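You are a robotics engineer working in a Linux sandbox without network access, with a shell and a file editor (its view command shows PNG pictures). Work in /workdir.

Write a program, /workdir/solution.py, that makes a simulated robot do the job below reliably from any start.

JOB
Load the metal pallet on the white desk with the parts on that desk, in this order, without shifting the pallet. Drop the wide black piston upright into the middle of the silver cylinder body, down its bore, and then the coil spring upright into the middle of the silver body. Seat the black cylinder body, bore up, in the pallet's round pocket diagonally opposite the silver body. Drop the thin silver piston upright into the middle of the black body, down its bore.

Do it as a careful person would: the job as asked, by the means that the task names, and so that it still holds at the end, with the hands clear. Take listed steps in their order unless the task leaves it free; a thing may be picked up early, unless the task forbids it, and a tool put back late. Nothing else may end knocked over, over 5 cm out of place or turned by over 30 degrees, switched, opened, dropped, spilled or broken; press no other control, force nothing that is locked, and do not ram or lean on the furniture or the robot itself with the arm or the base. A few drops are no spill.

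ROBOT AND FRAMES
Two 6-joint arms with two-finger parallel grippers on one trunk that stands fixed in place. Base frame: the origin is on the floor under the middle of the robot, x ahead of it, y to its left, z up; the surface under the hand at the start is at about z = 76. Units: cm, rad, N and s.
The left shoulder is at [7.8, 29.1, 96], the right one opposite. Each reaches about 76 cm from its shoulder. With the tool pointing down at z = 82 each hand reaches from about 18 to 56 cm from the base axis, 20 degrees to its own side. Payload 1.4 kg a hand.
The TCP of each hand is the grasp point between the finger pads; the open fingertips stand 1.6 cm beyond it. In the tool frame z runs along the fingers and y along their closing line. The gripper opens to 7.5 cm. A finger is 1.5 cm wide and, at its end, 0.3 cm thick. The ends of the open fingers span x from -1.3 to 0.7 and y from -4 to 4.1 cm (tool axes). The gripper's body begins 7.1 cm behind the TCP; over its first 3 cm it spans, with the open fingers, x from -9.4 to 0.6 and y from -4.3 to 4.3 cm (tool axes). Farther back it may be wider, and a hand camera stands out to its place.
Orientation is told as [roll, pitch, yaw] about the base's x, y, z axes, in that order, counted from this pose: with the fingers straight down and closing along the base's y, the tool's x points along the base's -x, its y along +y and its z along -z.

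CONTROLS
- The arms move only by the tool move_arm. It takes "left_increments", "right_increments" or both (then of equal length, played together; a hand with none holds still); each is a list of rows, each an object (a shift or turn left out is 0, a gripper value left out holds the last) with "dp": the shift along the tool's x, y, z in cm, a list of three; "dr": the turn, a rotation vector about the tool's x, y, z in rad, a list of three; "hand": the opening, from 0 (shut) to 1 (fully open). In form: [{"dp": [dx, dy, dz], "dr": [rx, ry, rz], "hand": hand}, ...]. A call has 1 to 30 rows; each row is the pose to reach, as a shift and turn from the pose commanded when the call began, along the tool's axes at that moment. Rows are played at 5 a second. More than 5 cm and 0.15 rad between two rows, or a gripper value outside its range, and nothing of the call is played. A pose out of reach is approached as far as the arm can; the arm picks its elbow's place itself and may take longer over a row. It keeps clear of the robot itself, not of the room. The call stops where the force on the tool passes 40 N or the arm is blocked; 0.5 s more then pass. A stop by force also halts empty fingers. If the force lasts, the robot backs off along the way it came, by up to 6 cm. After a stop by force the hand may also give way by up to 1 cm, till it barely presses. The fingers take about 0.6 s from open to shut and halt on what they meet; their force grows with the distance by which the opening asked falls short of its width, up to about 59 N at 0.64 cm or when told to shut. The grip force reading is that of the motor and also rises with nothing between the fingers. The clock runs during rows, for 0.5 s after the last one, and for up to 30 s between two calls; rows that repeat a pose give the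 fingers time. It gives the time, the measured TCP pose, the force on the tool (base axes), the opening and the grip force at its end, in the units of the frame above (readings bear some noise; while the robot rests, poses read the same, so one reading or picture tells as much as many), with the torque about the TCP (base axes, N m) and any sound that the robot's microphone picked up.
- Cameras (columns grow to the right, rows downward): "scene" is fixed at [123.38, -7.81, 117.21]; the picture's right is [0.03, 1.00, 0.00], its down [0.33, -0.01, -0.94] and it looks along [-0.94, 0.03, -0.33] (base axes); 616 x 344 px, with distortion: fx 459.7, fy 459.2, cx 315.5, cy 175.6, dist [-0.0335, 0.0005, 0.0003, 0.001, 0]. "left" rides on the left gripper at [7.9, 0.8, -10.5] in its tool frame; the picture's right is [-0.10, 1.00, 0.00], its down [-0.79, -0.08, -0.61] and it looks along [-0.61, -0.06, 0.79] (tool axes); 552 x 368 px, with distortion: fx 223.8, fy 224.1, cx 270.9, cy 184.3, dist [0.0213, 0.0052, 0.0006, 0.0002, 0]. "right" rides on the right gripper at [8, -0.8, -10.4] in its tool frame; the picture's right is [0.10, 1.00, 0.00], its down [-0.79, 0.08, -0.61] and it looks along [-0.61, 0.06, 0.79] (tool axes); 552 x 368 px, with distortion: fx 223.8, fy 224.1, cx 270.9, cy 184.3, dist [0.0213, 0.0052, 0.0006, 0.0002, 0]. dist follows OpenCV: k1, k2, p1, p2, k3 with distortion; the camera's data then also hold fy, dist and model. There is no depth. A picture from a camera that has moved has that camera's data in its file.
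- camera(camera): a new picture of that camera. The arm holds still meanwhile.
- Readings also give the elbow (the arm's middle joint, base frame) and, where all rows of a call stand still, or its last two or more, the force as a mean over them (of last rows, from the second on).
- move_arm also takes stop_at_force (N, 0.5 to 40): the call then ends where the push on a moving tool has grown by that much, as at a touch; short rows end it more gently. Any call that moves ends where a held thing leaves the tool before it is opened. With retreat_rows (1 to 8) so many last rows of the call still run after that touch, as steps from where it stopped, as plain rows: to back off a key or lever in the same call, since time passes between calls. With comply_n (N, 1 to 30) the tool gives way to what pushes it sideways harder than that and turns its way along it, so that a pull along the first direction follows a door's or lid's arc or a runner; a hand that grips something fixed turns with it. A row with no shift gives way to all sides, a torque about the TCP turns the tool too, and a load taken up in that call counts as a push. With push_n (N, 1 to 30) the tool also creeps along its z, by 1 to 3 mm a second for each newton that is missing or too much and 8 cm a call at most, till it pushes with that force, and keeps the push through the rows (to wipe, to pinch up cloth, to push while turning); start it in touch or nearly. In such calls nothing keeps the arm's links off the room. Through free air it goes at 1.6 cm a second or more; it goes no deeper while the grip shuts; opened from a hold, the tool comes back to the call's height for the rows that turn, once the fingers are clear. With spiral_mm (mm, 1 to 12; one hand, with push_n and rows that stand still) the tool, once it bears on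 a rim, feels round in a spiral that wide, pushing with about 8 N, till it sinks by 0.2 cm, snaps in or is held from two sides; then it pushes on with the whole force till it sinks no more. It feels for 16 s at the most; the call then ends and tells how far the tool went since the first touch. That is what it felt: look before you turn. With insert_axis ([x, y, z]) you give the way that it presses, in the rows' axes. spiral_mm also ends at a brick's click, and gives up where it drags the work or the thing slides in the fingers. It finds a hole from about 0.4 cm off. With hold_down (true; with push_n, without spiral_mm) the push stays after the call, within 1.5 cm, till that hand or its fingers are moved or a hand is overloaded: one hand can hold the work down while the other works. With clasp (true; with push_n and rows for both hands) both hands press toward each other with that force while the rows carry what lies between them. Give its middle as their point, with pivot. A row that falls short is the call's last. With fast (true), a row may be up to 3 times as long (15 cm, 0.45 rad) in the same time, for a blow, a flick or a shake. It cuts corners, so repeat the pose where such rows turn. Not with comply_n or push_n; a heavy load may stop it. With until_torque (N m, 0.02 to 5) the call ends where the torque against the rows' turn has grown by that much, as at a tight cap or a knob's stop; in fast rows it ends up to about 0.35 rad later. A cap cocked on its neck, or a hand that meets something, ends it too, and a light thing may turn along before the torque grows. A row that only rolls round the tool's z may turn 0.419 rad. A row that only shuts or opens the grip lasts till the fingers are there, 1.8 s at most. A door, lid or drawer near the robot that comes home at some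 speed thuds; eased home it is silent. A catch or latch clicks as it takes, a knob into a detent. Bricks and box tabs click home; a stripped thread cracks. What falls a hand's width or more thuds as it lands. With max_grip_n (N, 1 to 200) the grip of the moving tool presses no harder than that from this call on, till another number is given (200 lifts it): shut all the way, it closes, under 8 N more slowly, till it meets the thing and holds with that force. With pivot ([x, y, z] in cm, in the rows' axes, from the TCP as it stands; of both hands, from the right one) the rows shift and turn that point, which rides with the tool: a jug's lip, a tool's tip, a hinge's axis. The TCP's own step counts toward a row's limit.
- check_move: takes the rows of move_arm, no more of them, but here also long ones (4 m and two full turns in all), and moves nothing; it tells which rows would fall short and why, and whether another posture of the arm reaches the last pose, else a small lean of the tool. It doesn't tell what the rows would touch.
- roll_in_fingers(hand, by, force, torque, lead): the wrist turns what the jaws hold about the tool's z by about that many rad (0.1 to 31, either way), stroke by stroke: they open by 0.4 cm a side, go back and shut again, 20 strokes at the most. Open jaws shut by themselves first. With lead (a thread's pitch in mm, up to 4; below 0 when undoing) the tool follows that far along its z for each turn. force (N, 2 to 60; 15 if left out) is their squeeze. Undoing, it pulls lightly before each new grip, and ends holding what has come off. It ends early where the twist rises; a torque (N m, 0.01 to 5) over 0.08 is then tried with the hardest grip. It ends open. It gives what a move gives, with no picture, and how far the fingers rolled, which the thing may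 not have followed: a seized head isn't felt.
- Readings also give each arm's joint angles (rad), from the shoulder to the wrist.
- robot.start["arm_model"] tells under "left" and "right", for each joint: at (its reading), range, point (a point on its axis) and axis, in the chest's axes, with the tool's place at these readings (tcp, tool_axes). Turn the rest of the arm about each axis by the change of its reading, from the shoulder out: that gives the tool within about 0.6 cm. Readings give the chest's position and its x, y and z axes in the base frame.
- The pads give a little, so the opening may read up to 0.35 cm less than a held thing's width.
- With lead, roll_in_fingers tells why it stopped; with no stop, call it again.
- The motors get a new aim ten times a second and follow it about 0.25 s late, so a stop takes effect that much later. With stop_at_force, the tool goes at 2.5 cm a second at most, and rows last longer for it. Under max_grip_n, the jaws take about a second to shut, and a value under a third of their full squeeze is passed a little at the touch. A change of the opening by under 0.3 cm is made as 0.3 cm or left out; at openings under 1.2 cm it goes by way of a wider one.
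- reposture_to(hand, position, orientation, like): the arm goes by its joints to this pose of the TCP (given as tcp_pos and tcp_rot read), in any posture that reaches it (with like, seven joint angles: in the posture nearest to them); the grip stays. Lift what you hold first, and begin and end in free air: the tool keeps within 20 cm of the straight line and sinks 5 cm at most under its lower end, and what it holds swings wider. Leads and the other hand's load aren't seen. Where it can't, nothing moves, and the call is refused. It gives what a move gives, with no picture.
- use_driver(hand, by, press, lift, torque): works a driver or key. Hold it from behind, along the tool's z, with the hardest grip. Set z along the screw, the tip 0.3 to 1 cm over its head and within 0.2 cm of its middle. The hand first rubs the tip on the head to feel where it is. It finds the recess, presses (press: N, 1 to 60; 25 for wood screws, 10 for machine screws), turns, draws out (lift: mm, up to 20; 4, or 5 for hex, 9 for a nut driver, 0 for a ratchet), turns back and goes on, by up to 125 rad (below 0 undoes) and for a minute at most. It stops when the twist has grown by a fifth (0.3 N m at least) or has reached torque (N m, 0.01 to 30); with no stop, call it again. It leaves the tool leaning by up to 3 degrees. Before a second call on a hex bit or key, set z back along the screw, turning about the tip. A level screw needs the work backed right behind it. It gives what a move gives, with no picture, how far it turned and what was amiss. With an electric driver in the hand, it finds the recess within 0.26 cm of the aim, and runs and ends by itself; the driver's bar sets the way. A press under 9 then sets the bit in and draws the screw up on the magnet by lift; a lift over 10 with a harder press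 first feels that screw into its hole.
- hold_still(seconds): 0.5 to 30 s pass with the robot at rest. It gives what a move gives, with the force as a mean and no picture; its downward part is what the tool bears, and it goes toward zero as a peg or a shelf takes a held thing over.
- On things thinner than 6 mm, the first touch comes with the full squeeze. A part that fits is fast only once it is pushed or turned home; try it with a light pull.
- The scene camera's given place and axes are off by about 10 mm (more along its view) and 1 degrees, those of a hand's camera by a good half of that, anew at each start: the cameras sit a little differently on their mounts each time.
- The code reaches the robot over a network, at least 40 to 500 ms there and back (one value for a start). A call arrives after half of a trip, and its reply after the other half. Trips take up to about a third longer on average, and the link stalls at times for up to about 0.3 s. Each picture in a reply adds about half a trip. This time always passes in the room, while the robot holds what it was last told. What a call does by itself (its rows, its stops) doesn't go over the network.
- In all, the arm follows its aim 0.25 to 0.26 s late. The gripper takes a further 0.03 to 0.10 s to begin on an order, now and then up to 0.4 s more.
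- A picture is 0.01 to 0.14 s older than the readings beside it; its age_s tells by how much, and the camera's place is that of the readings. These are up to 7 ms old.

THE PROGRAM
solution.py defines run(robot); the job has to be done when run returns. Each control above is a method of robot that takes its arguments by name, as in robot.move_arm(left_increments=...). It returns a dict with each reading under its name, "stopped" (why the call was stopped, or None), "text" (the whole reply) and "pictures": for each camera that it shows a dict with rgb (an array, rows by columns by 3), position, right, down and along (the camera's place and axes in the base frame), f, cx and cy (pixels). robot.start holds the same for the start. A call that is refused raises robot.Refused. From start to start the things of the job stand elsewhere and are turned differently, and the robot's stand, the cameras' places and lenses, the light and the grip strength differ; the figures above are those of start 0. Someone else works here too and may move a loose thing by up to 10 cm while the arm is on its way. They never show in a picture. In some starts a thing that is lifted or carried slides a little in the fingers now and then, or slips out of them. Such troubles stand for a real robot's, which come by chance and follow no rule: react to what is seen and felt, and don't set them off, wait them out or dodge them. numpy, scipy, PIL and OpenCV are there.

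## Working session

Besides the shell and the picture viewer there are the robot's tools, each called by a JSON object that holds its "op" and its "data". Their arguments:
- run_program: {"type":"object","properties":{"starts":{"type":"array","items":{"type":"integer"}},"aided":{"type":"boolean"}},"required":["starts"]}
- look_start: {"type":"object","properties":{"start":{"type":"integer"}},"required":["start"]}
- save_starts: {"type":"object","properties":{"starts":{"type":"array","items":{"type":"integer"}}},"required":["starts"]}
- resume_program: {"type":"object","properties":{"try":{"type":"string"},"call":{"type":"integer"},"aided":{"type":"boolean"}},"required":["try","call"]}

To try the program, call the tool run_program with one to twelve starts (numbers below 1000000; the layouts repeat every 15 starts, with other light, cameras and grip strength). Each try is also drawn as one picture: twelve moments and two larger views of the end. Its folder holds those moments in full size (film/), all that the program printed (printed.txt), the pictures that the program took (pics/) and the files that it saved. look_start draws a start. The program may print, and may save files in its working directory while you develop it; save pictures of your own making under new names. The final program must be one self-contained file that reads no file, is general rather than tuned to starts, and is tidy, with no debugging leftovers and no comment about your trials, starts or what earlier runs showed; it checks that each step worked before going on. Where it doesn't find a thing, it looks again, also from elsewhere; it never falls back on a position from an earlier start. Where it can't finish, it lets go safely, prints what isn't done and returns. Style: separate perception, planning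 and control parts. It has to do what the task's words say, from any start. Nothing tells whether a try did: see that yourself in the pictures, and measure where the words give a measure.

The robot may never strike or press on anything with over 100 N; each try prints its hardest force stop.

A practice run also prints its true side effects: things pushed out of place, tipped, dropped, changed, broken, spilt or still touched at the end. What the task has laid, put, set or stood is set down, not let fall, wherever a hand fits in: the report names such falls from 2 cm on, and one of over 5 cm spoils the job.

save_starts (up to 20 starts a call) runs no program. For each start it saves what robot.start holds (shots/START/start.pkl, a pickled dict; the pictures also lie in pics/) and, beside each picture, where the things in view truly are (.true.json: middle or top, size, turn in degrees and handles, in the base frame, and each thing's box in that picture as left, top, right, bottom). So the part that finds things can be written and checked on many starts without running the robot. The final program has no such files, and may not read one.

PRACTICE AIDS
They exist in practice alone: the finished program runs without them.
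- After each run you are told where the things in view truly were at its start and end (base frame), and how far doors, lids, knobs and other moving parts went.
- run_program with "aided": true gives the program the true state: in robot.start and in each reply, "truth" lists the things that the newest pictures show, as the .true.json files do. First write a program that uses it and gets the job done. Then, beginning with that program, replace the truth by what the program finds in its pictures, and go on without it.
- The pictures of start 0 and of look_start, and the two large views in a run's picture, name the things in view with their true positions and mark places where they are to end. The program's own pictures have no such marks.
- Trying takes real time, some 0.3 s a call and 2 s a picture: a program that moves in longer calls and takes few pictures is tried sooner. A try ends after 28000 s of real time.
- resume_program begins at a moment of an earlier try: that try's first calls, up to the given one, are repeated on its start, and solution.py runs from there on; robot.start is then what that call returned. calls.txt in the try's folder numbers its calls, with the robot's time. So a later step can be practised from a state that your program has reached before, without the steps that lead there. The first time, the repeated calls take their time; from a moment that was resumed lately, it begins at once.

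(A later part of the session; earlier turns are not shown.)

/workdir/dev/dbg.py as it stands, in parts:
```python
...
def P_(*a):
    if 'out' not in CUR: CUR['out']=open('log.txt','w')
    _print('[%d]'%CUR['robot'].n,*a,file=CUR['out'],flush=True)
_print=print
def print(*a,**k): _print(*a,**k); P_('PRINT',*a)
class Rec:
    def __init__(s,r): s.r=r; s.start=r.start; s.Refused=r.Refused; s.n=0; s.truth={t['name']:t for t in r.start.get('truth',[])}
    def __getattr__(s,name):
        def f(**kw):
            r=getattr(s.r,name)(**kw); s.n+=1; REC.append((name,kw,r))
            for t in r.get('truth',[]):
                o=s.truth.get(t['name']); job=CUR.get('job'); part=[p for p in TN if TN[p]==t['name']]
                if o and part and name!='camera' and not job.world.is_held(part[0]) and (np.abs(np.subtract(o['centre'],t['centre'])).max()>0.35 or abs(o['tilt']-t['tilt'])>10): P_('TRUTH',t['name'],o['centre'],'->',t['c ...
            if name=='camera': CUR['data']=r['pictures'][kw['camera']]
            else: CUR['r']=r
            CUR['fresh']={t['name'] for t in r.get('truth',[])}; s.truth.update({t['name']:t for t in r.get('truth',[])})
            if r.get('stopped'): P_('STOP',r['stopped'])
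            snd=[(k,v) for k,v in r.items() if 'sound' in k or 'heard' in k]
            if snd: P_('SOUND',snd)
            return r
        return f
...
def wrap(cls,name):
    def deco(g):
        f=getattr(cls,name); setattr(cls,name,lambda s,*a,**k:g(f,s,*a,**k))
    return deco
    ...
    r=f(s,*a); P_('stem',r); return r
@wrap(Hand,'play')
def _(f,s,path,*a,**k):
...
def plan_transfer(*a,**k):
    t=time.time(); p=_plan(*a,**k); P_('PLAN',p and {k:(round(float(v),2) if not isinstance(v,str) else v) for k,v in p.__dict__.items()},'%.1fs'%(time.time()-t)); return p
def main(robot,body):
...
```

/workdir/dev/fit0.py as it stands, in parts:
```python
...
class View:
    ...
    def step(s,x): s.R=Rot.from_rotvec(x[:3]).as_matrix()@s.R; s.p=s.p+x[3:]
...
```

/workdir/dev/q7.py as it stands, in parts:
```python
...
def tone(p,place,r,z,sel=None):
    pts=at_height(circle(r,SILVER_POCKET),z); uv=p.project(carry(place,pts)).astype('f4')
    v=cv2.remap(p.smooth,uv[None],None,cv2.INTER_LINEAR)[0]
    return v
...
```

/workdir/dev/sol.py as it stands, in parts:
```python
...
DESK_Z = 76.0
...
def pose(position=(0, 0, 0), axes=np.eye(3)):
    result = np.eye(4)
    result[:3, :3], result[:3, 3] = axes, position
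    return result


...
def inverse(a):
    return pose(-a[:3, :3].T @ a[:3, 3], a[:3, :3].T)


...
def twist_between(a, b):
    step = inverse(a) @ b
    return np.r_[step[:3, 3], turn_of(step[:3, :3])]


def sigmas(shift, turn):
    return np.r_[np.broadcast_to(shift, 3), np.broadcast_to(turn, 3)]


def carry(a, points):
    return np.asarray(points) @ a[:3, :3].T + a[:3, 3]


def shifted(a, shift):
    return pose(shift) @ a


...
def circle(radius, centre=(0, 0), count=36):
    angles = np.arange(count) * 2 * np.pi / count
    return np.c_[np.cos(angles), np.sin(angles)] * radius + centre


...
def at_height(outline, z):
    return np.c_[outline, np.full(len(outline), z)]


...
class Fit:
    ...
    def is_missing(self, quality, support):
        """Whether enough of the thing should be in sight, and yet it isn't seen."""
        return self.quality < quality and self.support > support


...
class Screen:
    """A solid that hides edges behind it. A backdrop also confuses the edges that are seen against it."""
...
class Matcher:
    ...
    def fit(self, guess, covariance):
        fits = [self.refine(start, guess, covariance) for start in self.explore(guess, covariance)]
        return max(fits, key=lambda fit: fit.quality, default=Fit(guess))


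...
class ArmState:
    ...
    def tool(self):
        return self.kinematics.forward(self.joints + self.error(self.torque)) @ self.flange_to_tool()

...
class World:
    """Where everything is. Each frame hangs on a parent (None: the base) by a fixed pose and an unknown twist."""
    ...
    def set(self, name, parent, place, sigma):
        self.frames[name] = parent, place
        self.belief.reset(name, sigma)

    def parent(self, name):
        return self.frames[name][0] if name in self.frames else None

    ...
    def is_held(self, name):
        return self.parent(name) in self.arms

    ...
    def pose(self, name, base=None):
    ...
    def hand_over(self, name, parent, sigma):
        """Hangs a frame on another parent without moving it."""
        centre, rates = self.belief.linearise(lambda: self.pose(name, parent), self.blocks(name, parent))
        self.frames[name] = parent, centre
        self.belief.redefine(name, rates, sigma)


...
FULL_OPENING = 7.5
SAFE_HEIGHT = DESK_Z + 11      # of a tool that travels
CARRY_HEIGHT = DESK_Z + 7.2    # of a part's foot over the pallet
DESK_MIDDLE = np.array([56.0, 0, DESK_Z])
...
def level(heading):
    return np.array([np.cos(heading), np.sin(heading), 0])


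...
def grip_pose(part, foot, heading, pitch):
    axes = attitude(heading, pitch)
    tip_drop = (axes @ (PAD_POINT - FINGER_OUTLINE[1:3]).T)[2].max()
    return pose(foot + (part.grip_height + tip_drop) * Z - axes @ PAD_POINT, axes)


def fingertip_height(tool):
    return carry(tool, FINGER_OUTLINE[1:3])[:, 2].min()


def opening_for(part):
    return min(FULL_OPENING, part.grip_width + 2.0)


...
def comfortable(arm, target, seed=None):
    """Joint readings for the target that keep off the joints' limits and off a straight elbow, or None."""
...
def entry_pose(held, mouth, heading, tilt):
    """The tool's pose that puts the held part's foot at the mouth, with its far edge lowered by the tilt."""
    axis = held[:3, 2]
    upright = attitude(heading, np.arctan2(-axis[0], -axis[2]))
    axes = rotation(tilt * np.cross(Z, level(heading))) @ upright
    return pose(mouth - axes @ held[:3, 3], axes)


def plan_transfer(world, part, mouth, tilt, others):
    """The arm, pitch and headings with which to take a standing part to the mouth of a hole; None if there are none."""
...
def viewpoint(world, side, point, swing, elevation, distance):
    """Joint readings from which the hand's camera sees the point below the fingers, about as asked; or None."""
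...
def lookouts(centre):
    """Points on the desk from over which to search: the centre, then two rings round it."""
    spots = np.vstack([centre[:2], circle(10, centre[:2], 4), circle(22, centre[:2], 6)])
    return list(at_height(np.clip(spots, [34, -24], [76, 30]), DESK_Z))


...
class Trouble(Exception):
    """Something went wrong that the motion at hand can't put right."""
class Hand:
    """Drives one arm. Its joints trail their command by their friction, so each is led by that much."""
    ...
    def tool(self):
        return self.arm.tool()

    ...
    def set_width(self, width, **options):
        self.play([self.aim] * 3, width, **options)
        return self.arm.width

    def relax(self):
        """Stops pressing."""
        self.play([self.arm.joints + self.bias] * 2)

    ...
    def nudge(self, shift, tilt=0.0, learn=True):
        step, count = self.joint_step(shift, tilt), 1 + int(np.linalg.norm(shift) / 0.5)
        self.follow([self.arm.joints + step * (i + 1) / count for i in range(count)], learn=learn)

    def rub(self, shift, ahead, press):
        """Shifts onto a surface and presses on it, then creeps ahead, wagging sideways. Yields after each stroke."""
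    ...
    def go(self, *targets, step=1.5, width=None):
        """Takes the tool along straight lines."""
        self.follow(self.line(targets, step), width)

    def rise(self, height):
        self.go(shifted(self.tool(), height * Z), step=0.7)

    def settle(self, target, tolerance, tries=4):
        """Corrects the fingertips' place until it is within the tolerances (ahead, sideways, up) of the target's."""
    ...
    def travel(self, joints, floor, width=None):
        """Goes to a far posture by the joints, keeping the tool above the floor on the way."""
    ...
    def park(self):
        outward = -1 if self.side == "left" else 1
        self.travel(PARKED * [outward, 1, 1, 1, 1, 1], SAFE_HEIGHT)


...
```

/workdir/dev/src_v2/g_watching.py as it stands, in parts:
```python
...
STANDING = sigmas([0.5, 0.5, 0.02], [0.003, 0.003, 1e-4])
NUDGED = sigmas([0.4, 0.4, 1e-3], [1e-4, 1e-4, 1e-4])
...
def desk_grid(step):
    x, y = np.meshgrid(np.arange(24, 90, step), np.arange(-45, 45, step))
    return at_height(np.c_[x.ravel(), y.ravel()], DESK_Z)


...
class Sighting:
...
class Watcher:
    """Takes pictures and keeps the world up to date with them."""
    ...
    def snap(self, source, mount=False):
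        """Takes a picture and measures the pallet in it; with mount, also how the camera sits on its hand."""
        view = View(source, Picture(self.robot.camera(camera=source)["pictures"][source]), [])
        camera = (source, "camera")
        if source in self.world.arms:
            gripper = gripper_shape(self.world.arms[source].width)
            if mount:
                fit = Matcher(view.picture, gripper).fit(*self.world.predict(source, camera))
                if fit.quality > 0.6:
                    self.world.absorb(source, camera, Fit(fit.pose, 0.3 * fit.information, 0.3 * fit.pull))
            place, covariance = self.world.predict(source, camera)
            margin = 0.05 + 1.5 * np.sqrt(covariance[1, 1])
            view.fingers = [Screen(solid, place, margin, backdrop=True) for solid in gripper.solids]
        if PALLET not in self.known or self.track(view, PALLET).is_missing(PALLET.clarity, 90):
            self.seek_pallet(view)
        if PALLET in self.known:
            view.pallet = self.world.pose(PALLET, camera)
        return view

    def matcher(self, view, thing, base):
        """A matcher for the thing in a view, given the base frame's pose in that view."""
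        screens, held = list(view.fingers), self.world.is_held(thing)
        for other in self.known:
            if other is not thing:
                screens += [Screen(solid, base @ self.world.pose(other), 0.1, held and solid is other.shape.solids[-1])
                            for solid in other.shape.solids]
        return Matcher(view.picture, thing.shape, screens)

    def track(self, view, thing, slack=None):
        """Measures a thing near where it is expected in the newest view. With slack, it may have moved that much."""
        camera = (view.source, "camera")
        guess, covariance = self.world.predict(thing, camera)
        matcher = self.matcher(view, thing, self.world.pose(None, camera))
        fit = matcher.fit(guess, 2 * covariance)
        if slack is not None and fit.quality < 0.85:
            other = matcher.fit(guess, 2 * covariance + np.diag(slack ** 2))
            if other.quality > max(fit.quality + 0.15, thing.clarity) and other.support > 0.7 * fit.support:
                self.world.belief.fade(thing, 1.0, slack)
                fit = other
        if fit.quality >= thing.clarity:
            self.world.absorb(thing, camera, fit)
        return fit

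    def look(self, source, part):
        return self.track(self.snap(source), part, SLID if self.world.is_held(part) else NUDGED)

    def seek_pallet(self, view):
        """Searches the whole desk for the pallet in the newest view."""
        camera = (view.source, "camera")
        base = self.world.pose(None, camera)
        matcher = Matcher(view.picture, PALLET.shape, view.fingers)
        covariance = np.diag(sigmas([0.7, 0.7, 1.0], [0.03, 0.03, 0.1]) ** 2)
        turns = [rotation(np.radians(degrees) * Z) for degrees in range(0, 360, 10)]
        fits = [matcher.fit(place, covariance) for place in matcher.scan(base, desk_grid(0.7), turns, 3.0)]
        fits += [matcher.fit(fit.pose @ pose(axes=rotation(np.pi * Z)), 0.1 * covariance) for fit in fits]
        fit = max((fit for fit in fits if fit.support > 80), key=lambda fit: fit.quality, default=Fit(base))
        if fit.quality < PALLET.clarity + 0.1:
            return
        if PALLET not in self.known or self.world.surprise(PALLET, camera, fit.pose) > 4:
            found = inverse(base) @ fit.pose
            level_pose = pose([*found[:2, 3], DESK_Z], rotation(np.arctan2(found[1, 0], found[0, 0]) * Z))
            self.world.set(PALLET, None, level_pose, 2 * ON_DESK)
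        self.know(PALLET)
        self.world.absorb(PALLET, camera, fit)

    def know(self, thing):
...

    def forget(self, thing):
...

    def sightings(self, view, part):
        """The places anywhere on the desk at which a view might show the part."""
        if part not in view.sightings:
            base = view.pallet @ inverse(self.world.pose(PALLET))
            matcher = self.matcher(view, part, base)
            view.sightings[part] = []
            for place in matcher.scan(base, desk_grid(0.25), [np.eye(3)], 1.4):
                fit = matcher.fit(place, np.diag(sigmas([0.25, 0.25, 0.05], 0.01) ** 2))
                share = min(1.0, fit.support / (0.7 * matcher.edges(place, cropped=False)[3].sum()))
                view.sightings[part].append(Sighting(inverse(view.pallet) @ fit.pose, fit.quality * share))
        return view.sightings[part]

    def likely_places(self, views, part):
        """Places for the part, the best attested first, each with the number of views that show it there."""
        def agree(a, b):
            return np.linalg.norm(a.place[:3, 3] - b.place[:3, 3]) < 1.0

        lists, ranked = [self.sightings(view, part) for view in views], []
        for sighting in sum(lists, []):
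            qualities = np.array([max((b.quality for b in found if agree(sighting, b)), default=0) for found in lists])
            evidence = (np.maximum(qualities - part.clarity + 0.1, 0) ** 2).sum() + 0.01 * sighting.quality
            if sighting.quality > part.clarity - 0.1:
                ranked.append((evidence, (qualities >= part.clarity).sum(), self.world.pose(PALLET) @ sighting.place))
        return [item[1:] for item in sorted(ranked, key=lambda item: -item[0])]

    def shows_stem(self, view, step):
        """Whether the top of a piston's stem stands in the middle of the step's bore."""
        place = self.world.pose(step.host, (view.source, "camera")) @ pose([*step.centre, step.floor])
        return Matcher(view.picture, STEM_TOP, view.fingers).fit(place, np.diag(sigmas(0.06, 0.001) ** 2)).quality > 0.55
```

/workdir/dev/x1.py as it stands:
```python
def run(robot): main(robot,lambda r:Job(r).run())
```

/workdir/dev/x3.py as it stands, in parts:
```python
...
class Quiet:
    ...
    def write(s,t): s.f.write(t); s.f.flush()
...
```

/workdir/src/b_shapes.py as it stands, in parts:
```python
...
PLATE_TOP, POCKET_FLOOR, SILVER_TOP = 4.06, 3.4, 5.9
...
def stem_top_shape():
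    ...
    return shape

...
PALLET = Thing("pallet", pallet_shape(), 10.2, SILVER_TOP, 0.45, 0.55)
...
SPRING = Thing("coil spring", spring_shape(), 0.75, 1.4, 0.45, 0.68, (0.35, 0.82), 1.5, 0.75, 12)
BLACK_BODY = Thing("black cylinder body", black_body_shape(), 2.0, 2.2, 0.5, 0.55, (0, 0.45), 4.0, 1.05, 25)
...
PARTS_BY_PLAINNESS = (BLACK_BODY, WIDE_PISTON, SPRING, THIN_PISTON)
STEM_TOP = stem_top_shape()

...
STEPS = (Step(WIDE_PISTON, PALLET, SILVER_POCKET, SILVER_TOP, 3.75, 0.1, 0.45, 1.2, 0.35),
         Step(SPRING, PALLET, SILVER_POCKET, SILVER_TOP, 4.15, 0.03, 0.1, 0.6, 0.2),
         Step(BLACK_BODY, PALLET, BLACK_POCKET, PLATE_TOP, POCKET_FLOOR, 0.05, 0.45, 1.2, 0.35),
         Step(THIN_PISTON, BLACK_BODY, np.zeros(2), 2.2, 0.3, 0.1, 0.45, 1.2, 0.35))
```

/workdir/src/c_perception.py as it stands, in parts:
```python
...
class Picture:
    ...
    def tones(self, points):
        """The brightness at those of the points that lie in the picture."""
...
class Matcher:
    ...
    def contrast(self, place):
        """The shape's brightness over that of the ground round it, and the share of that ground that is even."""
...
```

```bash
cd /workdir/src; python - <<'E'
def sub(f,a,b,n=1):
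    s=open(f).read(); assert s.count(a)>=1,(f,a); open(f,'w').write(s.replace(a,b) if n==0 else s.replace(a,b,n))
f='g_watching.py'
sub(f,'np.arange(24, 90, step), np.arange(-45, 45, step)','np.arange(26, 80, step), np.arange(-34, 36, step)')
sub(f,'self.track(view, PALLET).is_missing(PALLET.clarity, 90)','self.track(view, PALLET).is_missing(0.3, 90)')
sub(f,'''        screens, held = list(view.fingers), self.world.is_held(thing)
        for other in self.known:
            if other is not thing:
                screens += [Screen(solid, base @ self.world.pose(other), 0.1, held and solid is other.shape.solids[-1])
                            for solid in other.shape.solids]
''','''        screens, held = list(view.fingers), self.world.is_held(thing)
        for other in self.known:
            if other is not thing:
                place = base @ self.world.pose(other)
                screens += [Screen(solid, place, 0.1, backdrop=held and solid is not PLATE) for solid in other.shape.solids]
''')
sub(f,'''        if slack is not None and fit.quality < 0.85:
            other = matcher.fit(guess, 2 * covariance + np.diag(slack ** 2))
            if other.quality > max(fit.quality + 0.15, thing.clarity) and other.support > 0.7 * fit.support:
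''','''        if slack is not None and fit.quality < 0.7:
            other = matcher.fit(guess, 2 * covariance + np.diag(slack ** 2))
            if other.quality > max(fit.quality + 0.25, thing.likeness) and other.support > max(24, 0.7 * fit.support):
''')
sub(f,'if fit.quality < PALLET.clarity + 0.1:','if fit.quality < PALLET.likeness:')
sub(f,'''                view.sightings[part].append(Sighting(inverse(view.pallet) @ fit.pose, fit.quality * share))
''','''                tone, evenness = matcher.contrast(fit.pose)
                if part.tone[0] < tone < part.tone[1]:
                    quality = fit.quality * share * min(1.0, evenness / 0.65)
                    view.sightings[part].append(Sighting(inverse(view.pallet) @ fit.pose, quality))
''')
sub(f,'''            evidence = (np.maximum(qualities - part.clarity + 0.1, 0) ** 2).sum() + 0.01 * sighting.quality
            if sighting.quality > part.clarity - 0.1:
                ranked.append((evidence, (qualities >= part.clarity).sum(), self.world.pose(PALLET) @ sighting.place))
''','''            evidence = (np.maximum(qualities - part.likeness + 0.15, 0) ** 2).sum() + 0.01 * sighting.quality
            if sighting.quality > part.likeness - 0.15:
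                ranked.append((evidence, (qualities >= part.likeness).sum(), self.world.pose(PALLET) @ sighting.place))
''')
s=open(f).read().rstrip()+'''

    def bore_glow(self, view, step):
        """How bright the gap round the stem is beside the stem's top. A spring in the gap makes it brighter."""
        place = self.world.pose(step.host, (view.source, "camera"))
        gap, stem = (view.picture.tones(carry(place, at_height(circle(radius, step.centre), step.rim - depth)))
                     for radius, depth in ((0.65, 0.4), (0.15, 0.1)))
        return gap.sum() / max(stem.sum(), 1.0)


'''
open(f,'w').write(s)
sub('b_shapes.py','STEM_TOP = stem_top_shape()','PLATE, STEM_TOP = PALLET.shape.solids[0], stem_top_shape()')
E
cat > h_job.py <<'E'
# ======================================================================================================================
# The job
# ======================================================================================================================

ATTEMPTS = 6
LANDINGS = ((0, 0), (0.3, 0), (0.3, 0.3), (0.3, -0.3), (0.6, 0))    # how much farther short of a hole, how far aside


class Job:
    def __init__(self, robot):
        self.robot, self.world = robot, World(robot.start)
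        self.watcher = Watcher(robot, self.world)
        self.hands = {side: Hand(robot, self.world, side) for side in self.world.arms}
        self.hand = None             # the one that has the desk
        self.glow_before = np.inf    # of the silver body's bore, before the spring is in

    def use(self, side):
        """Gives the desk to one arm and parks the other."""
        if self.hand is not self.hands[side]:
            self.hands["left" if side == "right" else "right"].park()
            self.hand = self.hands[side]
        return self.hand

    # ---- Finding things

    def view_of(self, point, swing=0.0, elevation=1.0, distance=20.0, sides=None, mount=False):
        """A view of the point from a hand, by choice the one in use; from the scene camera if no hand gets there."""
        for side in sides or sorted(self.hands, key=lambda side: self.hands[side] is not self.hand):
            joints = viewpoint(self.world, side, point, swing, elevation, distance)
            if joints is not None:
                self.use(side).travel(joints, SAFE_HEIGHT, FULL_OPENING)
                return self.watcher.snap(side, mount)
        return self.watcher.snap("scene")

    def survey(self):
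        """Finds the pallet, learns both arms' errors by looking at it from several sides, and finds the parts."""
        views = [self.watcher.snap("scene")]
        for point in lookouts(DESK_MIDDLE):
            if PALLET not in self.watcher.known:
                self.view_of(point, distance=35, mount=True)
        if PALLET not in self.watcher.known:
            raise Trouble("the pallet wasn't found")
        for side in self.hands:
            for swing, elevation, distance in ((0, 0.95, 32), (0.5, 0.9, 26), (-0.5, 0.9, 26), (0, 0.6, 22)):
                middle = carry(self.world.pose(PALLET), PLATE_TOP * Z)
                views.append(self.view_of(middle, swing, elevation, distance, [side], mount=True))
        views = [view for view in views if view.pallet is not None]
        for part in PARTS_BY_PLAINNESS:
            self.search(part, views)

    def last_place(self, part):
        return self.world.pose(part if part in self.world.frames else PALLET)[:3, 3]

    def search(self, part, views):
        """Looks at likely places, and round about the last one, until two views agree on where the part is."""
        visited, round_about = [], lookouts(self.last_place(part))
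        while round_about:
            places = self.watcher.likely_places(views, part)
            if places and places[0][0] >= 2:
                return self.watcher.stand(part, places[0][1][:3, 3])
            fresh = [place[:3, 3] for _, place in places[:1]
                     if all(np.linalg.norm(place[:3, 3] - old) > 2 for old in visited)]
            visited.append(fresh[0] if fresh and len(visited) < 12 else round_about.pop(0))
            views.append(self.view_of(visited[-1], swing=0.3 * (-1) ** len(visited), distance=24))

    def review(self, part):
        """Checks from above the part and from the scene camera that the loose parts are where they were."""
        loose, views, seen = self.watcher.loose_parts(), [], set()
        for take in (lambda: self.view_of(self.last_place(part)), lambda: self.watcher.snap("scene")):
            views.append(take())
            seen |= {thing for thing in loose if self.watcher.track(views[-1], thing, NUDGED).quality >= thing.clarity}
        lost = [thing for thing in PARTS_BY_PLAINNESS if (thing is part or thing in loose) and thing not in seen]
        for thing in lost:
            self.watcher.forget(thing)
        for thing in lost:
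            self.search(thing, views)
        return part in self.watcher.known

    # ---- Handling a part

    def mouth(self, step):
        return carry(self.world.pose(step.host), [*step.centre, step.rim])

    def holds(self, part):
        return abs(self.hand.arm.width - part.grip_width + 0.1) < 0.25

    def check_hold(self, part):
        if not self.holds(part):
            raise Trouble(f"the {part.name} isn't between the fingers")

    def grasp(self, part):
        self.hand.set_width(0, max_grip_n=part.squeeze)
        self.check_hold(part)
        self.world.hand_over(part, self.hand.side, sigmas([0.03, 0.1, 0.02], [0.03, 0.015, 1e-4]))

    def pick(self, part, plan):
        hand = self.hand

        def grip(height):
            return shifted(grip_pose(part, self.world.pose(part)[:3, 3], plan.pick_heading, plan.pitch), height * Z)

        def confirm():
            view = self.watcher.snap(hand.side)
            for thing in self.watcher.loose_parts():
                near = np.linalg.norm(self.world.pose(thing)[:3, 3] - plan.origin) < 8
                if near and self.watcher.track(view, thing, NUDGED).is_missing(0.25, 15 if thing is part else 40):
                    raise Trouble(f"the {thing.name} isn't where it was")

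        hover = comfortable(hand.arm, grip(6))
        if hover is None:
            raise Trouble(f"the {part.name} is out of reach")
        hand.travel(hover, SAFE_HEIGHT, opening_for(part))
        confirm()
        hand.go(grip(2.5))
        confirm()
        hand.settle(grip(2.5), [0.25, 0.2, 0.5])
        hand.nudge(grip(0)[:3, 3] - hand.tool()[:3, 3], twist_between(hand.tool(), grip(0))[4])
        self.watcher.look(hand.side, part, NUDGED)
        hand.settle(grip(0), [0.15, 0.1, 0.15])
        self.grasp(part)
        self.watcher.look(hand.side, part)
        hand.rise(1.5)
        self.check_hold(part)
        self.watcher.look(hand.side, part)

    def carry_to(self, part, place, heading, tilt=0.0):
        """Takes the held part over everything on the desk to above the place."""
        hand, height = self.hand, max(CARRY_HEIGHT, place[2] + 2)
        above = entry_pose(self.world.pose(part, hand.side), np.r_[place[:2], height], heading, tilt)
        hand.go(shifted(hand.tool(), (CARRY_HEIGHT - self.world.pose(part)[2, 3]) * Z), above)
        self.check_hold(part)

    def insert(self, step, plan):
        """Sets the held part on the rim a little short of its hole and feels it in."""
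        hand, part, ahead = self.hand, step.part, level(plan.place_heading)
        first_hold = self.world.pose(part, hand.side)

        def entry(offset):
            return entry_pose(self.world.pose(part, hand.side), self.mouth(step) + offset, plan.place_heading, plan.tilt)

        def foot():
            """From the hole's mouth. A slide in the fingers isn't allowed to pass for depth."""
            height = max(self.world.pose(part)[2, 3], (hand.tool() @ first_hold)[2, 3])
            return np.r_[self.world.pose(part)[:2, 3], height] - self.mouth(step)

        self.carry_to(part, self.mouth(step) - step.short * ahead, plan.place_heading, plan.tilt)
        self.watcher.look(hand.side, part, SLID)
        for farther, aside in LANDINGS:
            landing = aside * np.cross(Z, ahead) - (step.short + farther) * ahead
            hand.go(entry(landing + 0.7 * Z), step=0.6)
            self.check_hold(part)
            self.watcher.look(hand.side, part, SLID)
            hand.settle(entry(landing + 0.7 * Z), [0.3, 0.12, 0.45], tries=2)
            if self.feel_in(step, foot, landing, ahead, 0.45 + farther):
                return
            hand.nudge((self.mouth(step)[2] + 0.8 - self.world.pose(part)[2, 3]) * Z, learn=False)
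        raise Trouble(f"the {part.name} doesn't go in")

    def finger_gap(self, step):
        return fingertip_height(self.hand.tool()) - self.mouth(step)[2]

    def feel_in(self, step, foot, landing, ahead, overshoot):
        """Rubs the part over the rim until it sinks; then brings the fingertips clear of the rim. Tells if it's in."""
        rim = None
        for _ in islice(self.hand.rub(landing - foot(), ahead, step.press), 14):
            self.check_hold(step.part)
            rim = max(foot()[2], -0.15) if rim is None else rim
            if rim - foot()[2] > step.depth or foot() @ ahead > overshoot:
                break
        sunk = rim - foot()[2] > step.depth
        self.hand.relax()
        for _ in range(3):
            if sunk and self.finger_gap(step) < 0.15:
                self.hand.nudge((0.3 - self.finger_gap(step)) * Z, learn=False)
        return sunk and rim - foot()[2] > step.depth - 0.2

    def release(self, step):
        """Lets the part drop, and feels over the bore for it. If it still stands there, takes it again."""
        hand, part, opening = self.hand, step.part, step.part.grip_width + 0.8
        perch = np.r_[self.world.pose(part)[:2, 3], self.mouth(step)[2]]
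        if hand.set_width(opening) < opening - 0.2:    # the fingers bear on the bore, and would lift the body by it
            hand.set_width(hand.arm.width - 0.3)
        self.watcher.seat(step)
        if part is not BLACK_BODY:
            hand.rise(max(0.0, 0.6 - self.finger_gap(step)))
            perched = hand.set_width(0, max_grip_n=part.squeeze) > 0.25
            hand.set_width(opening)
            if perched:
                self.watcher.stand(part, perch)
                hand.settle(shifted(hand.tool(), (part.grip_height - self.finger_gap(step)) * Z), [0.2, 0.2, 0.15])
                return self.grasp(part)
        hand.rise(3.5)

    def let_go(self, part, plan):
        """Frees the hand after trouble. A part that it still holds is put back where it was taken."""
        hand = self.hand
        if self.world.is_held(part):
            if self.holds(part):
                with suppress(Trouble):
                    self.carry_to(part, plan.origin, plan.pick_heading)
                    down = entry_pose(self.world.pose(part, hand.side), plan.origin, plan.pick_heading, 0.0)
                    hand.go(shifted(down, 0.8 * Z))
                    hand.settle(down, [0.5, 0.5, 0.1])
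            self.watcher.stand(part, np.r_[self.world.pose(part)[:2, 3], DESK_Z])
        with suppress(Trouble):
            hand.set_width(max(hand.arm.width, opening_for(part)))
            hand.rise(4)

    # ---- The steps

    def is_loaded(self, step):
        """Looks into the step's hole."""
        view = self.view_of(self.mouth(step), elevation=1.05, distance=17)
        if step.part is BLACK_BODY:
            return self.watcher.shows_seated(view, step)
        if step.part is SPRING:
            return self.watcher.bore_glow(view, step) > 1.1 * self.glow_before
        self.glow_before = self.watcher.bore_glow(view, step)
        return self.watcher.shows_stem(view, step)

    def transfer(self, step):
        """One attempt at taking the part to its hole. Tells whether the part was lifted."""
        part, lifted = step.part, False
        others = [thing for thing in self.watcher.known if thing is not part]
        plan = plan_transfer(self.world, part, self.mouth(step), step.tilt, others)
        if plan is None:
            raise Trouble(f"no hand can take the {part.name} to its place")
        self.use(plan.side)
        try:
            self.pick(part, plan)
            for _ in range(3):
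                self.insert(step, plan)
                self.release(step)
                if not self.world.is_held(part):
                    return True
            raise Trouble(f"the {part.name} stays on the rim")
        except Trouble as trouble:
            print(f"Trying again: {trouble}.")
            lifted = self.world.is_held(part) or self.world.parent(part) is step.host
            self.let_go(part, plan)
        return lifted

    def load(self, step):
        felt_in = False
        for _ in range(ATTEMPTS):
            try:
                if not self.review(step.part):
                    if felt_in and step.part is not BLACK_BODY:    # it went down the bore and lies nowhere else
                        return self.watcher.seat(step)
                    raise Trouble(f"the {step.part.name} wasn't found")
                lifted = self.transfer(step)
                felt_in = self.world.parent(step.part) is step.host
                if lifted and self.is_loaded(step):
                    return self.watcher.seat(step)
            except Trouble as trouble:
                print(f"Trying again: {trouble}.")
        raise Trouble(f"the {step.part.name} couldn't be loaded")

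    def run(self):
        remaining = list(STEPS)
        try:
            self.survey()
            while remaining:
                self.load(remaining[0])
                print(f"The {remaining.pop(0).part.name} is loaded.")
        except Trouble as trouble:
            print(f"Stopping: {trouble}. Not loaded: {', '.join(step.part.name for step in remaining)}.")
        if self.hand:
            with suppress(Trouble):
                self.hand.park()


def run(robot):
    Job(robot).run()
E
python - <<'E'
def sub(f,a,b,n=1):
    s=open(f).read(); assert s.count(a)>=1,(f,a); open(f,'w').write(s.replace(a,b) if n==0 else s.replace(a,b,n))
f='g_watching.py'
sub(f,'''    def look(self, source, part):
        return self.track(self.snap(source), part, SLID if self.world.is_held(part) else NUDGED)
''','''    def look(self, source, part, slack=None):
        return self.track(self.snap(source), part, slack)
''')
sub(f,'''    def sightings(self, view, part):''','''    def stand(self, part, foot):
        """Takes the part to stand upright at about that place."""
        self.world.set(part, None, pose(foot), STANDING)
        self.know(part)

    def seat(self, step):
        """Takes the step's part to be in its hole. Only the black body is still in sight there."""
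        self.world.set(step.part, step.host, pose([*step.centre, step.floor]), SEATED)
        (self.know if step.part is BLACK_BODY else self.forget)(step.part)

    def loose_parts(self):
        return [part for part in PARTS_BY_PLAINNESS if part in self.known and self.world.parent(part) is None]

    def sightings(self, view, part):''')
sub(f,'''SLID = ''','''SEATED = sigmas([0.04, 0.04, 0.02], 0.003)
COCKED = sigmas([0.3, 0.3, 0.2], [0.1, 0.1, 1e-4])
SLID = ''')
sub(f,'''    def shows_stem(''','''    def shows_seated(self, view, step):
        """Whether the step's part stands flat in its pocket. If it sits askew, it is known as a loose part again."""
        loose_place = self.world.pose(step.part)[:3, 3]
        self.seat(step)
        if self.track(view, step.part, COCKED).quality < step.part.clarity:
            self.stand(step.part, np.r_[loose_place[:2], DESK_Z])
            return False
        place = self.world.pose(step.part, step.host)
        if np.linalg.norm(carry(place, step.part.height * Z) - [*step.centre, step.floor + step.part.height]) > 0.2:
            self.world.hand_over(step.part, None, sigmas(0.02, 0.01))
        return self.world.parent(step.part) is step.host

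    def shows_stem(''')
sub('h_job.py','self.watcher.stand(part, places[0][1][:3, 3])','self.watcher.stand(part, np.r_[places[0][1][:2, 3], DESK_Z])')
sub('h_job.py','''                if lifted and self.is_loaded(step):
                    return self.watcher.seat(step)
''','''                if lifted and self.is_loaded(step):
                    return self.watcher.seat(step)
''')
E
cd ../dev; python - <<'E'
s=open('dbg.py').read()
s=s.replace("s.truth={t['name']:t for t in r.start.get('truth',[])}","s.truth={t['name']:t for t in near(r.start)}").replace("for t in r.get('truth',[])","for t in near(r)")
s=s.replace("class Rec:","def near(r): return [t for t in r.get('truth',[]) if t.get('centre',[0])[0]<95]\nclass Rec:")
s=s.replace("@wrap(Hand,'play')","""@wrap(Watcher,'bore_glow')
def _(f,s,*a):
    r=f(s,*a); P_('glow %.2f %.2f'%(r,r/CUR['job'].glow_before)); return r
@wrap(Watcher,'shows_seated')
def _(f,s,*a):
    r=f(s,*a); P_('seated',r); return r
@wrap(Hand,'play')""")
s=s.replace("if not isinstance(v,str) else v) for k,v in p.__dict__.items()}","if not isinstance(v,str) else v) for k,v in p.__dict__.items() if k!='origin'}")
s=s.replace("def print(*a,**k): _print(*a,**k); P_('PRINT',*a)","def print(*a,**k):\n    P_('PRINT',*a)\n    if not str(a[0]).endswith('is loaded.'): _print(*a,**k)")
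open('dbg.py','w').write(s)
E
python build.py x1.py; python -c "import ast;ast.parse(open('../solution.py').read())"; python -m pyflakes sol.py 2>&1 | head
```

```text
python3.13: No module named pyflakes
```

{"op": "run_program", "data": {"starts": [3,12,16,17,19,20,21,22,23,24], "aided": true}}

```text
start 3: the program ran to its end; ended at 268 s after 137 calls; force stops 0; side effects: none; picture: runs/017_start3/film.png
truly, at the start (base frame, cm): wide piston middle [53.0, 10.5, 77.0], turned 14.0 degrees; wide-bore cylinder body middle [64.8, -2.8, 80.7], turned 135.0 degrees; coil spring middle [44.6, 2.3, 76.7], turned 39.0 degrees; narrow-bore cylinder body middle [63.8, 21.2, 77.1], turned -102.0 degrees; pallet 04 front right pocket top [68.3, 10.0, 79.4], turned 135.0 degrees; thin piston middle [65.9, 14.8, 77.0], turned 122.0 degrees; laptop middle [44.7, -38.7, 77.2], turned -139.0 degrees; network plug middle [58.6, -23.8, 77.4], turned -139.0 degrees; workpiece pallet middle [66.5, 3.6, 78.0], turned 135.0 degrees
truly, at the end (base frame, cm): wide piston middle [64.7, -2.8, 80.8], turned -16.0 degrees; wide-bore cylinder body middle [64.7, -2.8, 80.7], turned 134.0 degrees; narrow-bore cylinder body middle [68.2, 10.0, 80.6], turned -111.0 degrees; pallet 04 front right pocket top [68.3, 10.0, 79.4], turned 135.0 degrees; thin piston middle [68.2, 10.0, 80.8], turned 129.0 degrees; laptop middle [44.7, -38.7, 77.2], turned -139.0 degrees; enter key middle [40.6, -46.3, 78.5], slid to -0.0 (shut 0.0, open 0.2); network plug middle [58.6, -23.8, 77.4], turned -139.0 degrees; laptop lid middle [56.5, -52.3, 91.0], turned to 112.0 degrees (shut 0.0, open 130.0)
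truly, parts that move: enter key slides from 0 (shut) to 2 (open) mm: -0 at the start, -0 to -0 on the way, -0 at the end; laptop lid turns from 0 (shut) to 130 (open) degrees: 112 at the start, 112 to 112 on the way, 112 at the end

start 12: the program ran to its end; ended at 369 s after 166 calls; force stops 0; side effects: none; picture: runs/017_start12/film.png
truly, at the start (base frame, cm): wide piston middle [46.2, -0.4, 77.0], turned 52.0 degrees; wide-bore cylinder body middle [60.6, -2.2, 80.7], turned 135.0 degrees; coil spring middle [48.5, 3.7, 76.7], turned -99.0 degrees; narrow-bore cylinder body middle [70.9, 16.6, 77.1], turned 50.0 degrees; pallet 04 front right pocket top [64.0, 10.6, 79.4], turned 135.0 degrees; thin piston middle [65.8, 21.5, 77.0], turned 160.0 degrees; workpiece pallet middle [62.3, 4.2, 78.0], turned 135.0 degrees; laptop middle [48.2, -35.2, 77.2], turned -139.0 degrees; network plug middle [62.1, -20.2, 77.4], turned -139.0 degrees; enter key middle [44.2, -42.7, 78.5], slid to -0.0 (shut 0.0, open 0.2)
truly, at the end (base frame, cm): wide piston middle [60.4, -2.2, 80.8], turned 38.0 degrees; wide-bore cylinder body middle [60.5, -2.2, 80.7], turned 136.0 degrees; coil spring middle [60.5, -2.2, 80.9], turned -110.0 degrees; narrow-bore cylinder body middle [64.0, 10.5, 80.6], turned 44.0 degrees; pallet 04 front right pocket top [64.0, 10.6, 79.4], turned 135.0 degrees; thin piston middle [64.0, 10.6, 80.8], turned 144.0 degrees; laptop middle [48.2, -35.2, 77.2], turned -139.0 degrees; enter key middle [44.2, -42.7, 78.5], slid to -0.0 (shut 0.0, open 0.2); laptop lid middle [60.0, -48.8, 91.0], turned to 112.0 degrees (shut 0.0, open 130.0); network plug middle [62.1, -20.2, 77.4], turned -139.0 degrees; workpiece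 pallet middle [62.3, 4.2, 78.0], turned 135.0 degrees
truly, parts that move: enter key slides from 0 (shut) to 2 (open) mm: -0 at the start, -0 to -0 on the way, -0 at the end; laptop lid turns from 0 (shut) to 130 (open) degrees: 112 at the start, 112 to 112 on the way, 112 at the end

start 16: the program ran to its end; ended at 315 s after 150 calls; force stops 0; side effects: none; picture: runs/017_start16/film.png
truly, at the start (base frame, cm): wide piston middle [58.5, -3.1, 77.0], turned 90.0 degrees; wide-bore cylinder body middle [65.4, -21.2, 80.7], turned 135.0 degrees; coil spring middle [60.1, -7.6, 76.7], turned -56.0 degrees; narrow-bore cylinder body middle [67.7, 2.0, 77.1], turned 26.0 degrees; pallet 04 front right pocket top [68.9, -8.5, 79.4], turned 135.0 degrees; thin piston middle [63.4, -5.4, 77.0], turned 41.0 degrees; laptop middle [41.2, -42.3, 77.2], turned -139.0 degrees; network plug middle [55.0, -27.3, 77.4], turned -139.0 degrees; enter key middle [37.1, -49.8, 78.5], slid to -0.0 (shut 0.0, open 0.2); laptop lid middle [52.9, -55.8, 91.0], turned to 112.0 degrees (shut 0.0, open 130.0); workpiece pallet middle [67.2, -14.8, 78.0], turned 135.0 degrees
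truly, at the end (base frame, cm): wide piston middle [65.4, -21.2, 80.8], turned 74.0 degrees; wide-bore cylinder body middle [65.4, -21.3, 80.7], turned 132.0 degrees; coil spring middle [65.4, -21.3, 80.9], turned -78.0 degrees; narrow-bore cylinder body middle [68.8, -8.5, 80.6], turned 21.0 degrees; pallet 04 front right pocket top [68.9, -8.5, 79.4], turned 135.0 degrees; thin piston middle [68.9, -8.5, 80.8], turned 32.0 degrees; laptop middle [41.2, -42.3, 77.2], turned -139.0 degrees; network plug middle [55.0, -27.3, 77.4], turned -139.0 degrees; enter key middle [37.1, -49.8, 78.5], slid to -0.0 (shut 0.0, open 0.2); laptop lid middle [52.9, -55.8, 91.0], turned to 112.0 degrees (shut 0.0, open 130.0); workpiece pallet middle [67.2, -14.9, 78.0], turned 135.0 degrees
truly, parts that move: enter key slides from 0 (shut) to 2 (open) mm: -0 at the start, -0 to -0 on the way, -0 at the end; laptop lid turns from 0 (shut) to 130 (open) degrees: 112 at the start, 112 to 112 on the way, 112 at the end
Trying again: the coil spring isn't where it was.

start 17: the program ran to its end; ended at 297 s after 140 calls; force stops 0; side effects: none; picture: runs/017_start17/film.png
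truly, at the start (base frame, cm): wide piston middle [48.2, -9.5, 77.0], turned -86.0 degrees; wide-bore cylinder body middle [61.6, -10.4, 80.7], turned 135.0 degrees; coil spring middle [56.6, -13.0, 76.7], turned -137.0 degrees; narrow-bore cylinder body middle [65.1, 20.1, 77.1], turned -157.0 degrees; pallet 04 front right pocket top [65.1, 2.4, 79.4], turned 135.0 degrees; thin piston middle [43.4, 3.5, 77.0], turned -95.0 degrees; laptop middle [44.7, -38.7, 77.2], turned -139.0 degrees; network plug middle [58.6, -23.8, 77.4], turned -139.0 degrees; enter key middle [40.6, -46.3, 78.5], slid to -0.0 (shut 0.0, open 0.2); workpiece pallet middle [63.4, -4.0, 78.0], turned 135.0 degrees
truly, at the end (base frame, cm): wide piston middle [61.5, -10.3, 80.8], turned -81.0 degrees; wide-bore cylinder body middle [61.6, -10.3, 80.7], turned 141.0 degrees; coil spring middle [61.6, -10.4, 80.9], turned -136.0 degrees; narrow-bore cylinder body middle [65.0, 2.5, 80.6], turned -166.0 degrees; pallet 04 front right pocket top [65.1, 2.4, 79.4], turned 135.0 degrees; thin piston middle [65.0, 2.5, 80.8], turned -94.0 degrees; laptop middle [44.7, -38.7, 77.2], turned -139.0 degrees; enter key middle [40.6, -46.3, 78.5], slid to -0.0 (shut 0.0, open 0.2); network plug middle [58.6, -23.8, 77.4], turned -139.0 degrees; laptop lid middle [56.5, -52.3, 91.0], turned to 112.0 degrees (shut 0.0, open 130.0); workpiece pallet middle [63.4, -4.0, 78.0], turned 135.0 degrees
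truly, parts that move: enter key slides from 0 (shut) to 2 (open) mm: -0 at the start, -0 to -0 on the way, -0 at the end; laptop lid turns from 0 (shut) to 130 (open) degrees: 112 at the start, 112 to 112 on the way, 112 at the end

start 19: the program ran to its end; ended at 258 s after 144 calls; force stops 0; side effects: none; picture: runs/017_start19/film.png
truly, at the start (base frame, cm): wide piston middle [41.2, 2.5, 77.0], turned 174.0 degrees; wide-bore cylinder body middle [62.3, -5.3, 80.7], turned 135.0 degrees; coil spring middle [45.8, -5.7, 76.7], turned 162.0 degrees; narrow-bore cylinder body middle [72.6, 12.8, 77.1], turned -8.0 degrees; pallet 04 front right pocket top [65.8, 7.5, 79.4], turned 135.0 degrees; thin piston middle [59.5, 9.2, 77.0], turned 47.0 degrees; network plug middle [58.6, -23.8, 77.4], turned -139.0 degrees; laptop middle [44.7, -38.7, 77.2], turned -139.0 degrees; workpiece pallet middle [64.1, 1.1, 78.0], turned 135.0 degrees; enter key middle [40.6, -46.3, 78.5], slid to -0.0 (shut 0.0, open 0.2)
truly, at the end (base frame, cm): wide piston middle [62.3, -5.3, 80.8], turned 151.0 degrees; wide-bore cylinder body middle [62.3, -5.3, 80.7], turned 135.0 degrees; narrow-bore cylinder body middle [65.8, 7.6, 80.6], turned 8.0 degrees; pallet 04 front right pocket top [65.8, 7.5, 79.4], turned 135.0 degrees; thin piston middle [65.7, 7.6, 80.8], turned 45.0 degrees; laptop middle [44.7, -38.7, 77.2], turned -139.0 degrees; enter key middle [40.6, -46.3, 78.5], slid to -0.0 (shut 0.0, open 0.2); network plug middle [58.6, -23.8, 77.4], turned -139.0 degrees; laptop lid middle [56.5, -52.3, 91.0], turned to 112.0 degrees (shut 0.0, open 130.0)
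truly, parts that move: enter key slides from 0 (shut) to 2 (open) mm: -0 at the start, -0 to -0 on the way, -0 at the end; laptop lid turns from 0 (shut) to 130 (open) degrees: 112 at the start, 112 to 112 on the way, 112 at the end

start 20: the program ran to its end; ended at 276 s after 134 calls; force stops 0; side effects: none; picture: runs/017_start20/film.png
truly, at the start (base frame, cm): wide piston middle [48.9, 3.4, 77.0], turned -74.0 degrees; wide-bore cylinder body middle [52.3, -15.3, 80.7], turned 135.0 degrees; coil spring middle [36.9, -6.2, 76.7], turned -111.0 degrees; narrow-bore cylinder body middle [56.1, 12.5, 77.1], turned 17.0 degrees; pallet 04 front right pocket top [55.8, -2.5, 79.4], turned 135.0 degrees; thin piston middle [61.0, 4.0, 77.0], turned -153.0 degrees; workpiece pallet middle [54.0, -8.9, 78.0], turned 135.0 degrees; network plug middle [55.0, -27.3, 77.4], turned -139.0 degrees; laptop middle [41.2, -42.3, 77.2], turned -139.0 degrees; enter key middle [37.1, -49.8, 78.5], slid to -0.0 (shut 0.0, open 0.2)
truly, at the end (base frame, cm): wide piston middle [52.2, -15.3, 80.8], turned -90.0 degrees; wide-bore cylinder body middle [52.2, -15.3, 80.7], turned 134.0 degrees; coil spring middle [52.1, -15.4, 80.9], turned -132.0 degrees; narrow-bore cylinder body middle [55.7, -2.5, 80.6], turned 7.0 degrees; pallet 04 front right pocket top [55.7, -2.5, 79.4], turned 135.0 degrees; thin piston middle [55.6, -2.5, 80.8], turned -161.0 degrees; laptop middle [41.2, -42.3, 77.2], turned -139.0 degrees; network plug middle [55.0, -27.3, 77.4], turned -139.0 degrees; enter key middle [37.1, -49.8, 78.5], slid to -0.0 (shut 0.0, open 0.2); workpiece pallet middle [54.0, -8.9, 78.0], turned 135.0 degrees; laptop lid middle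 [52.9, -55.8, 91.0], turned to 112.0 degrees (shut 0.0, open 130.0)
truly, parts that move: enter key slides from 0 (shut) to 2 (open) mm: -0 at the start, -0 to -0 on the way, -0 at the end; laptop lid turns from 0 (shut) to 130 (open) degrees: 112 at the start, 112 to 112 on the way, 112 at the end

start 21: the program ran to its end; ended at 361 s after 162 calls; force stops 0; side effects: none; picture: runs/017_start21/film.png
truly, at the start (base frame, cm): wide piston middle [47.7, -11.9, 77.0], turned 0.0 degrees; wide-bore cylinder body middle [67.6, -23.4, 80.7], turned 135.0 degrees; coil spring middle [49.5, -8.9, 76.7], turned 132.0 degrees; narrow-bore cylinder body middle [62.9, -5.4, 77.1], turned -28.0 degrees; pallet 04 front right pocket top [71.1, -10.6, 79.4], turned 135.0 degrees; thin piston middle [58.8, 3.7, 77.0], turned 60.0 degrees; laptop middle [41.2, -42.3, 77.2], turned -139.0 degrees; network plug middle [55.0, -27.3, 77.4], turned -139.0 degrees; enter key middle [37.1, -49.8, 78.5], slid to -0.0 (shut 0.0, open 0.2); laptop lid middle [52.9, -55.8, 91.0], turned to 112.0 degrees (shut 0.0, open 130.0); workpiece pallet middle [69.4, -17.0, 78.0], turned 135.0 degrees
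truly, at the end (base frame, cm): wide-bore cylinder body middle [67.6, -23.4, 80.7], turned 141.0 degrees; narrow-bore cylinder body middle [71.1, -10.6, 80.6], turned -27.0 degrees; pallet 04 front right pocket top [71.1, -10.6, 79.4], turned 135.0 degrees; thin piston middle [71.2, -10.6, 80.8], turned 47.0 degrees; laptop middle [41.2, -42.3, 77.2], turned -139.0 degrees; network plug middle [55.0, -27.3, 77.4], turned -139.0 degrees; enter key middle [37.1, -49.8, 78.5], slid to -0.0 (shut 0.0, open 0.2); laptop lid middle [52.9, -55.8, 91.0], turned to 112.0 degrees (shut 0.0, open 130.0); workpiece pallet middle [69.4, -17.0, 78.0], turned 135.0 degrees
truly, parts that move: enter key slides from 0 (shut) to 2 (open) mm: -0 at the start, -0 to -0 on the way, -0 at the end; laptop lid turns from 0 (shut) to 130 (open) degrees: 112 at the start, 112 to 112 on the way, 112 at the end

start 22: the program ran to its end; ended at 267 s after 144 calls; force stops 0; side effects: none; picture: runs/017_start22/film.png
truly, at the start (base frame, cm): wide piston middle [43.0, 2.1, 77.0], turned 40.0 degrees; wide-bore cylinder body middle [56.4, -11.2, 80.7], turned 135.0 degrees; coil spring middle [45.6, -8.7, 76.7], turned 126.0 degrees; narrow-bore cylinder body middle [58.6, 14.8, 77.1], turned -115.0 degrees; pallet 04 front right pocket top [59.9, 1.6, 79.4], turned 135.0 degrees; thin piston middle [49.0, 6.2, 77.0], turned -23.0 degrees; laptop middle [44.7, -38.7, 77.2], turned -139.0 degrees; workpiece pallet middle [58.1, -4.8, 78.0], turned 135.0 degrees; network plug middle [58.6, -23.8, 77.4], turned -139.0 degrees; enter key middle [40.6, -46.3, 78.5], slid to -0.0 (shut 0.0, open 0.2)
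truly, at the end (base frame, cm): wide piston middle [56.3, -11.1, 80.8], turned 14.0 degrees; wide-bore cylinder body middle [56.3, -11.2, 80.7], turned 142.0 degrees; coil spring middle [56.3, -11.0, 80.9], turned 118.0 degrees; narrow-bore cylinder body middle [59.8, 1.6, 80.6], turned -129.0 degrees; pallet 04 front right pocket top [59.9, 1.6, 79.4], turned 135.0 degrees; thin piston middle [59.8, 1.7, 80.8], turned -26.0 degrees; laptop middle [44.7, -38.7, 77.2], turned -139.0 degrees; enter key middle [40.6, -46.3, 78.5], slid to -0.0 (shut 0.0, open 0.2); network plug middle [58.6, -23.8, 77.4], turned -139.0 degrees; laptop lid middle [56.5, -52.3, 91.0], turned to 112.0 degrees (shut 0.0, open 130.0); workpiece pallet middle [58.1, -4.8, 78.0], turned 135.0 degrees
truly, parts that move: enter key slides from 0 (shut) to 2 (open) mm: -0 at the start, -0 to -0 on the way, -0 at the end; laptop lid turns from 0 (shut) to 130 (open) degrees: 112 at the start, 112 to 112 on the way, 112 at the end

start 23: the program ran to its end; ended at 277 s after 141 calls; force stops 0; side effects: none; picture: runs/017_start23/film.png
truly, at the start (base frame, cm): wide piston middle [47.0, 0.5, 77.0], turned 24.0 degrees; wide-bore cylinder body middle [51.2, -16.4, 80.7], turned 135.0 degrees; coil spring middle [41.3, -9.6, 76.7], turned 58.0 degrees; narrow-bore cylinder body middle [60.5, 12.2, 77.1], turned -106.0 degrees; pallet 04 front right pocket top [54.7, -3.6, 79.4], turned 135.0 degrees; thin piston middle [49.4, 9.5, 77.0], turned 64.0 degrees; workpiece pallet middle [53.0, -10.0, 78.0], turned 135.0 degrees; network plug middle [55.0, -27.3, 77.4], turned -139.0 degrees; laptop middle [41.2, -42.3, 77.2], turned -139.0 degrees; enter key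 middle [37.1, -49.8, 78.5], slid to -0.0 (shut 0.0, open 0.2)
truly, at the end (base frame, cm): wide piston middle [51.3, -16.3, 80.8], turned 16.0 degrees; wide-bore cylinder body middle [51.2, -16.3, 80.7], turned 133.0 degrees; coil spring middle [51.1, -16.3, 80.9], turned 60.0 degrees; narrow-bore cylinder body middle [54.6, -3.6, 80.6], turned -124.0 degrees; pallet 04 front right pocket top [54.7, -3.6, 79.4], turned 135.0 degrees; thin piston middle [54.6, -3.6, 80.8], turned 45.0 degrees; laptop middle [41.2, -42.3, 77.2], turned -139.0 degrees; network plug middle [55.0, -27.3, 77.4], turned -139.0 degrees; enter key middle [37.1, -49.8, 78.5], slid to -0.0 (shut 0.0, open 0.2); workpiece pallet middle [52.9, -10.0, 78.0], turned 135.0 degrees; laptop lid middle [52.9, -55.8, 91.0], turned to 112.0 degrees (shut 0.0, open 130.0)
truly, parts that move: enter key slides from 0 (shut) to 2 (open) mm: -0 at the start, -0 to -0 on the way, -0 at the end; laptop lid turns from 0 (shut) to 130 (open) degrees: 112 at the start, 112 to 112 on the way, 112 at the end

start 24: the program ran to its end; ended at 275 s after 153 calls; force stops 0; side effects: none; picture: runs/017_start24/film.png
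truly, at the start (base frame, cm): wide piston middle [47.0, -9.5, 77.0], turned 102.0 degrees; wide-bore cylinder body middle [61.5, -10.2, 80.7], turned 135.0 degrees; coil spring middle [53.6, 5.8, 76.7], turned -68.0 degrees; narrow-bore cylinder body middle [61.7, 18.5, 77.1], turned -41.0 degrees; pallet 04 front right pocket top [64.9, 2.6, 79.4], turned 135.0 degrees; thin piston middle [44.1, 2.9, 77.0], turned -51.0 degrees; laptop middle [44.7, -38.7, 77.2], turned -139.0 degrees; network plug middle [58.6, -23.8, 77.4], turned -139.0 degrees; workpiece pallet middle [63.2, -3.8, 78.0], turned 135.0 degrees; enter key middle [40.6, -46.3, 78.5], slid to -0.0 (shut 0.0, open 0.2)
truly, at the end (base frame, cm): wide piston middle [61.4, -10.2, 80.8], turned 88.0 degrees; wide-bore cylinder body middle [61.5, -10.3, 80.7], turned 128.0 degrees; coil spring middle [61.4, -10.4, 80.9], turned -85.0 degrees; narrow-bore cylinder body middle [64.9, 2.6, 80.6], turned -49.0 degrees; pallet 04 front right pocket top [64.9, 2.6, 79.4], turned 135.0 degrees; thin piston middle [64.9, 2.5, 80.8], turned -43.0 degrees; laptop middle [44.7, -38.7, 77.2], turned -139.0 degrees; enter key middle [40.6, -46.3, 78.5], slid to -0.0 (shut 0.0, open 0.2); network plug middle [58.6, -23.8, 77.4], turned -139.0 degrees; laptop lid middle [56.5, -52.3, 91.0], turned to 112.0 degrees (shut 0.0, open 130.0); workpiece pallet middle [63.2, -3.8, 78.0], turned 135.0 degrees
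truly, parts that move: enter key slides from 0 (shut) to 2 (open) mm: -0 at the start, -0 to -0 on the way, -0 at the end; laptop lid turns from 0 (shut) to 130 (open) degrees: 112 at the start, 112 to 112 on the way, 112 at the end
Trying again: the wide black piston isn't where it was.
```

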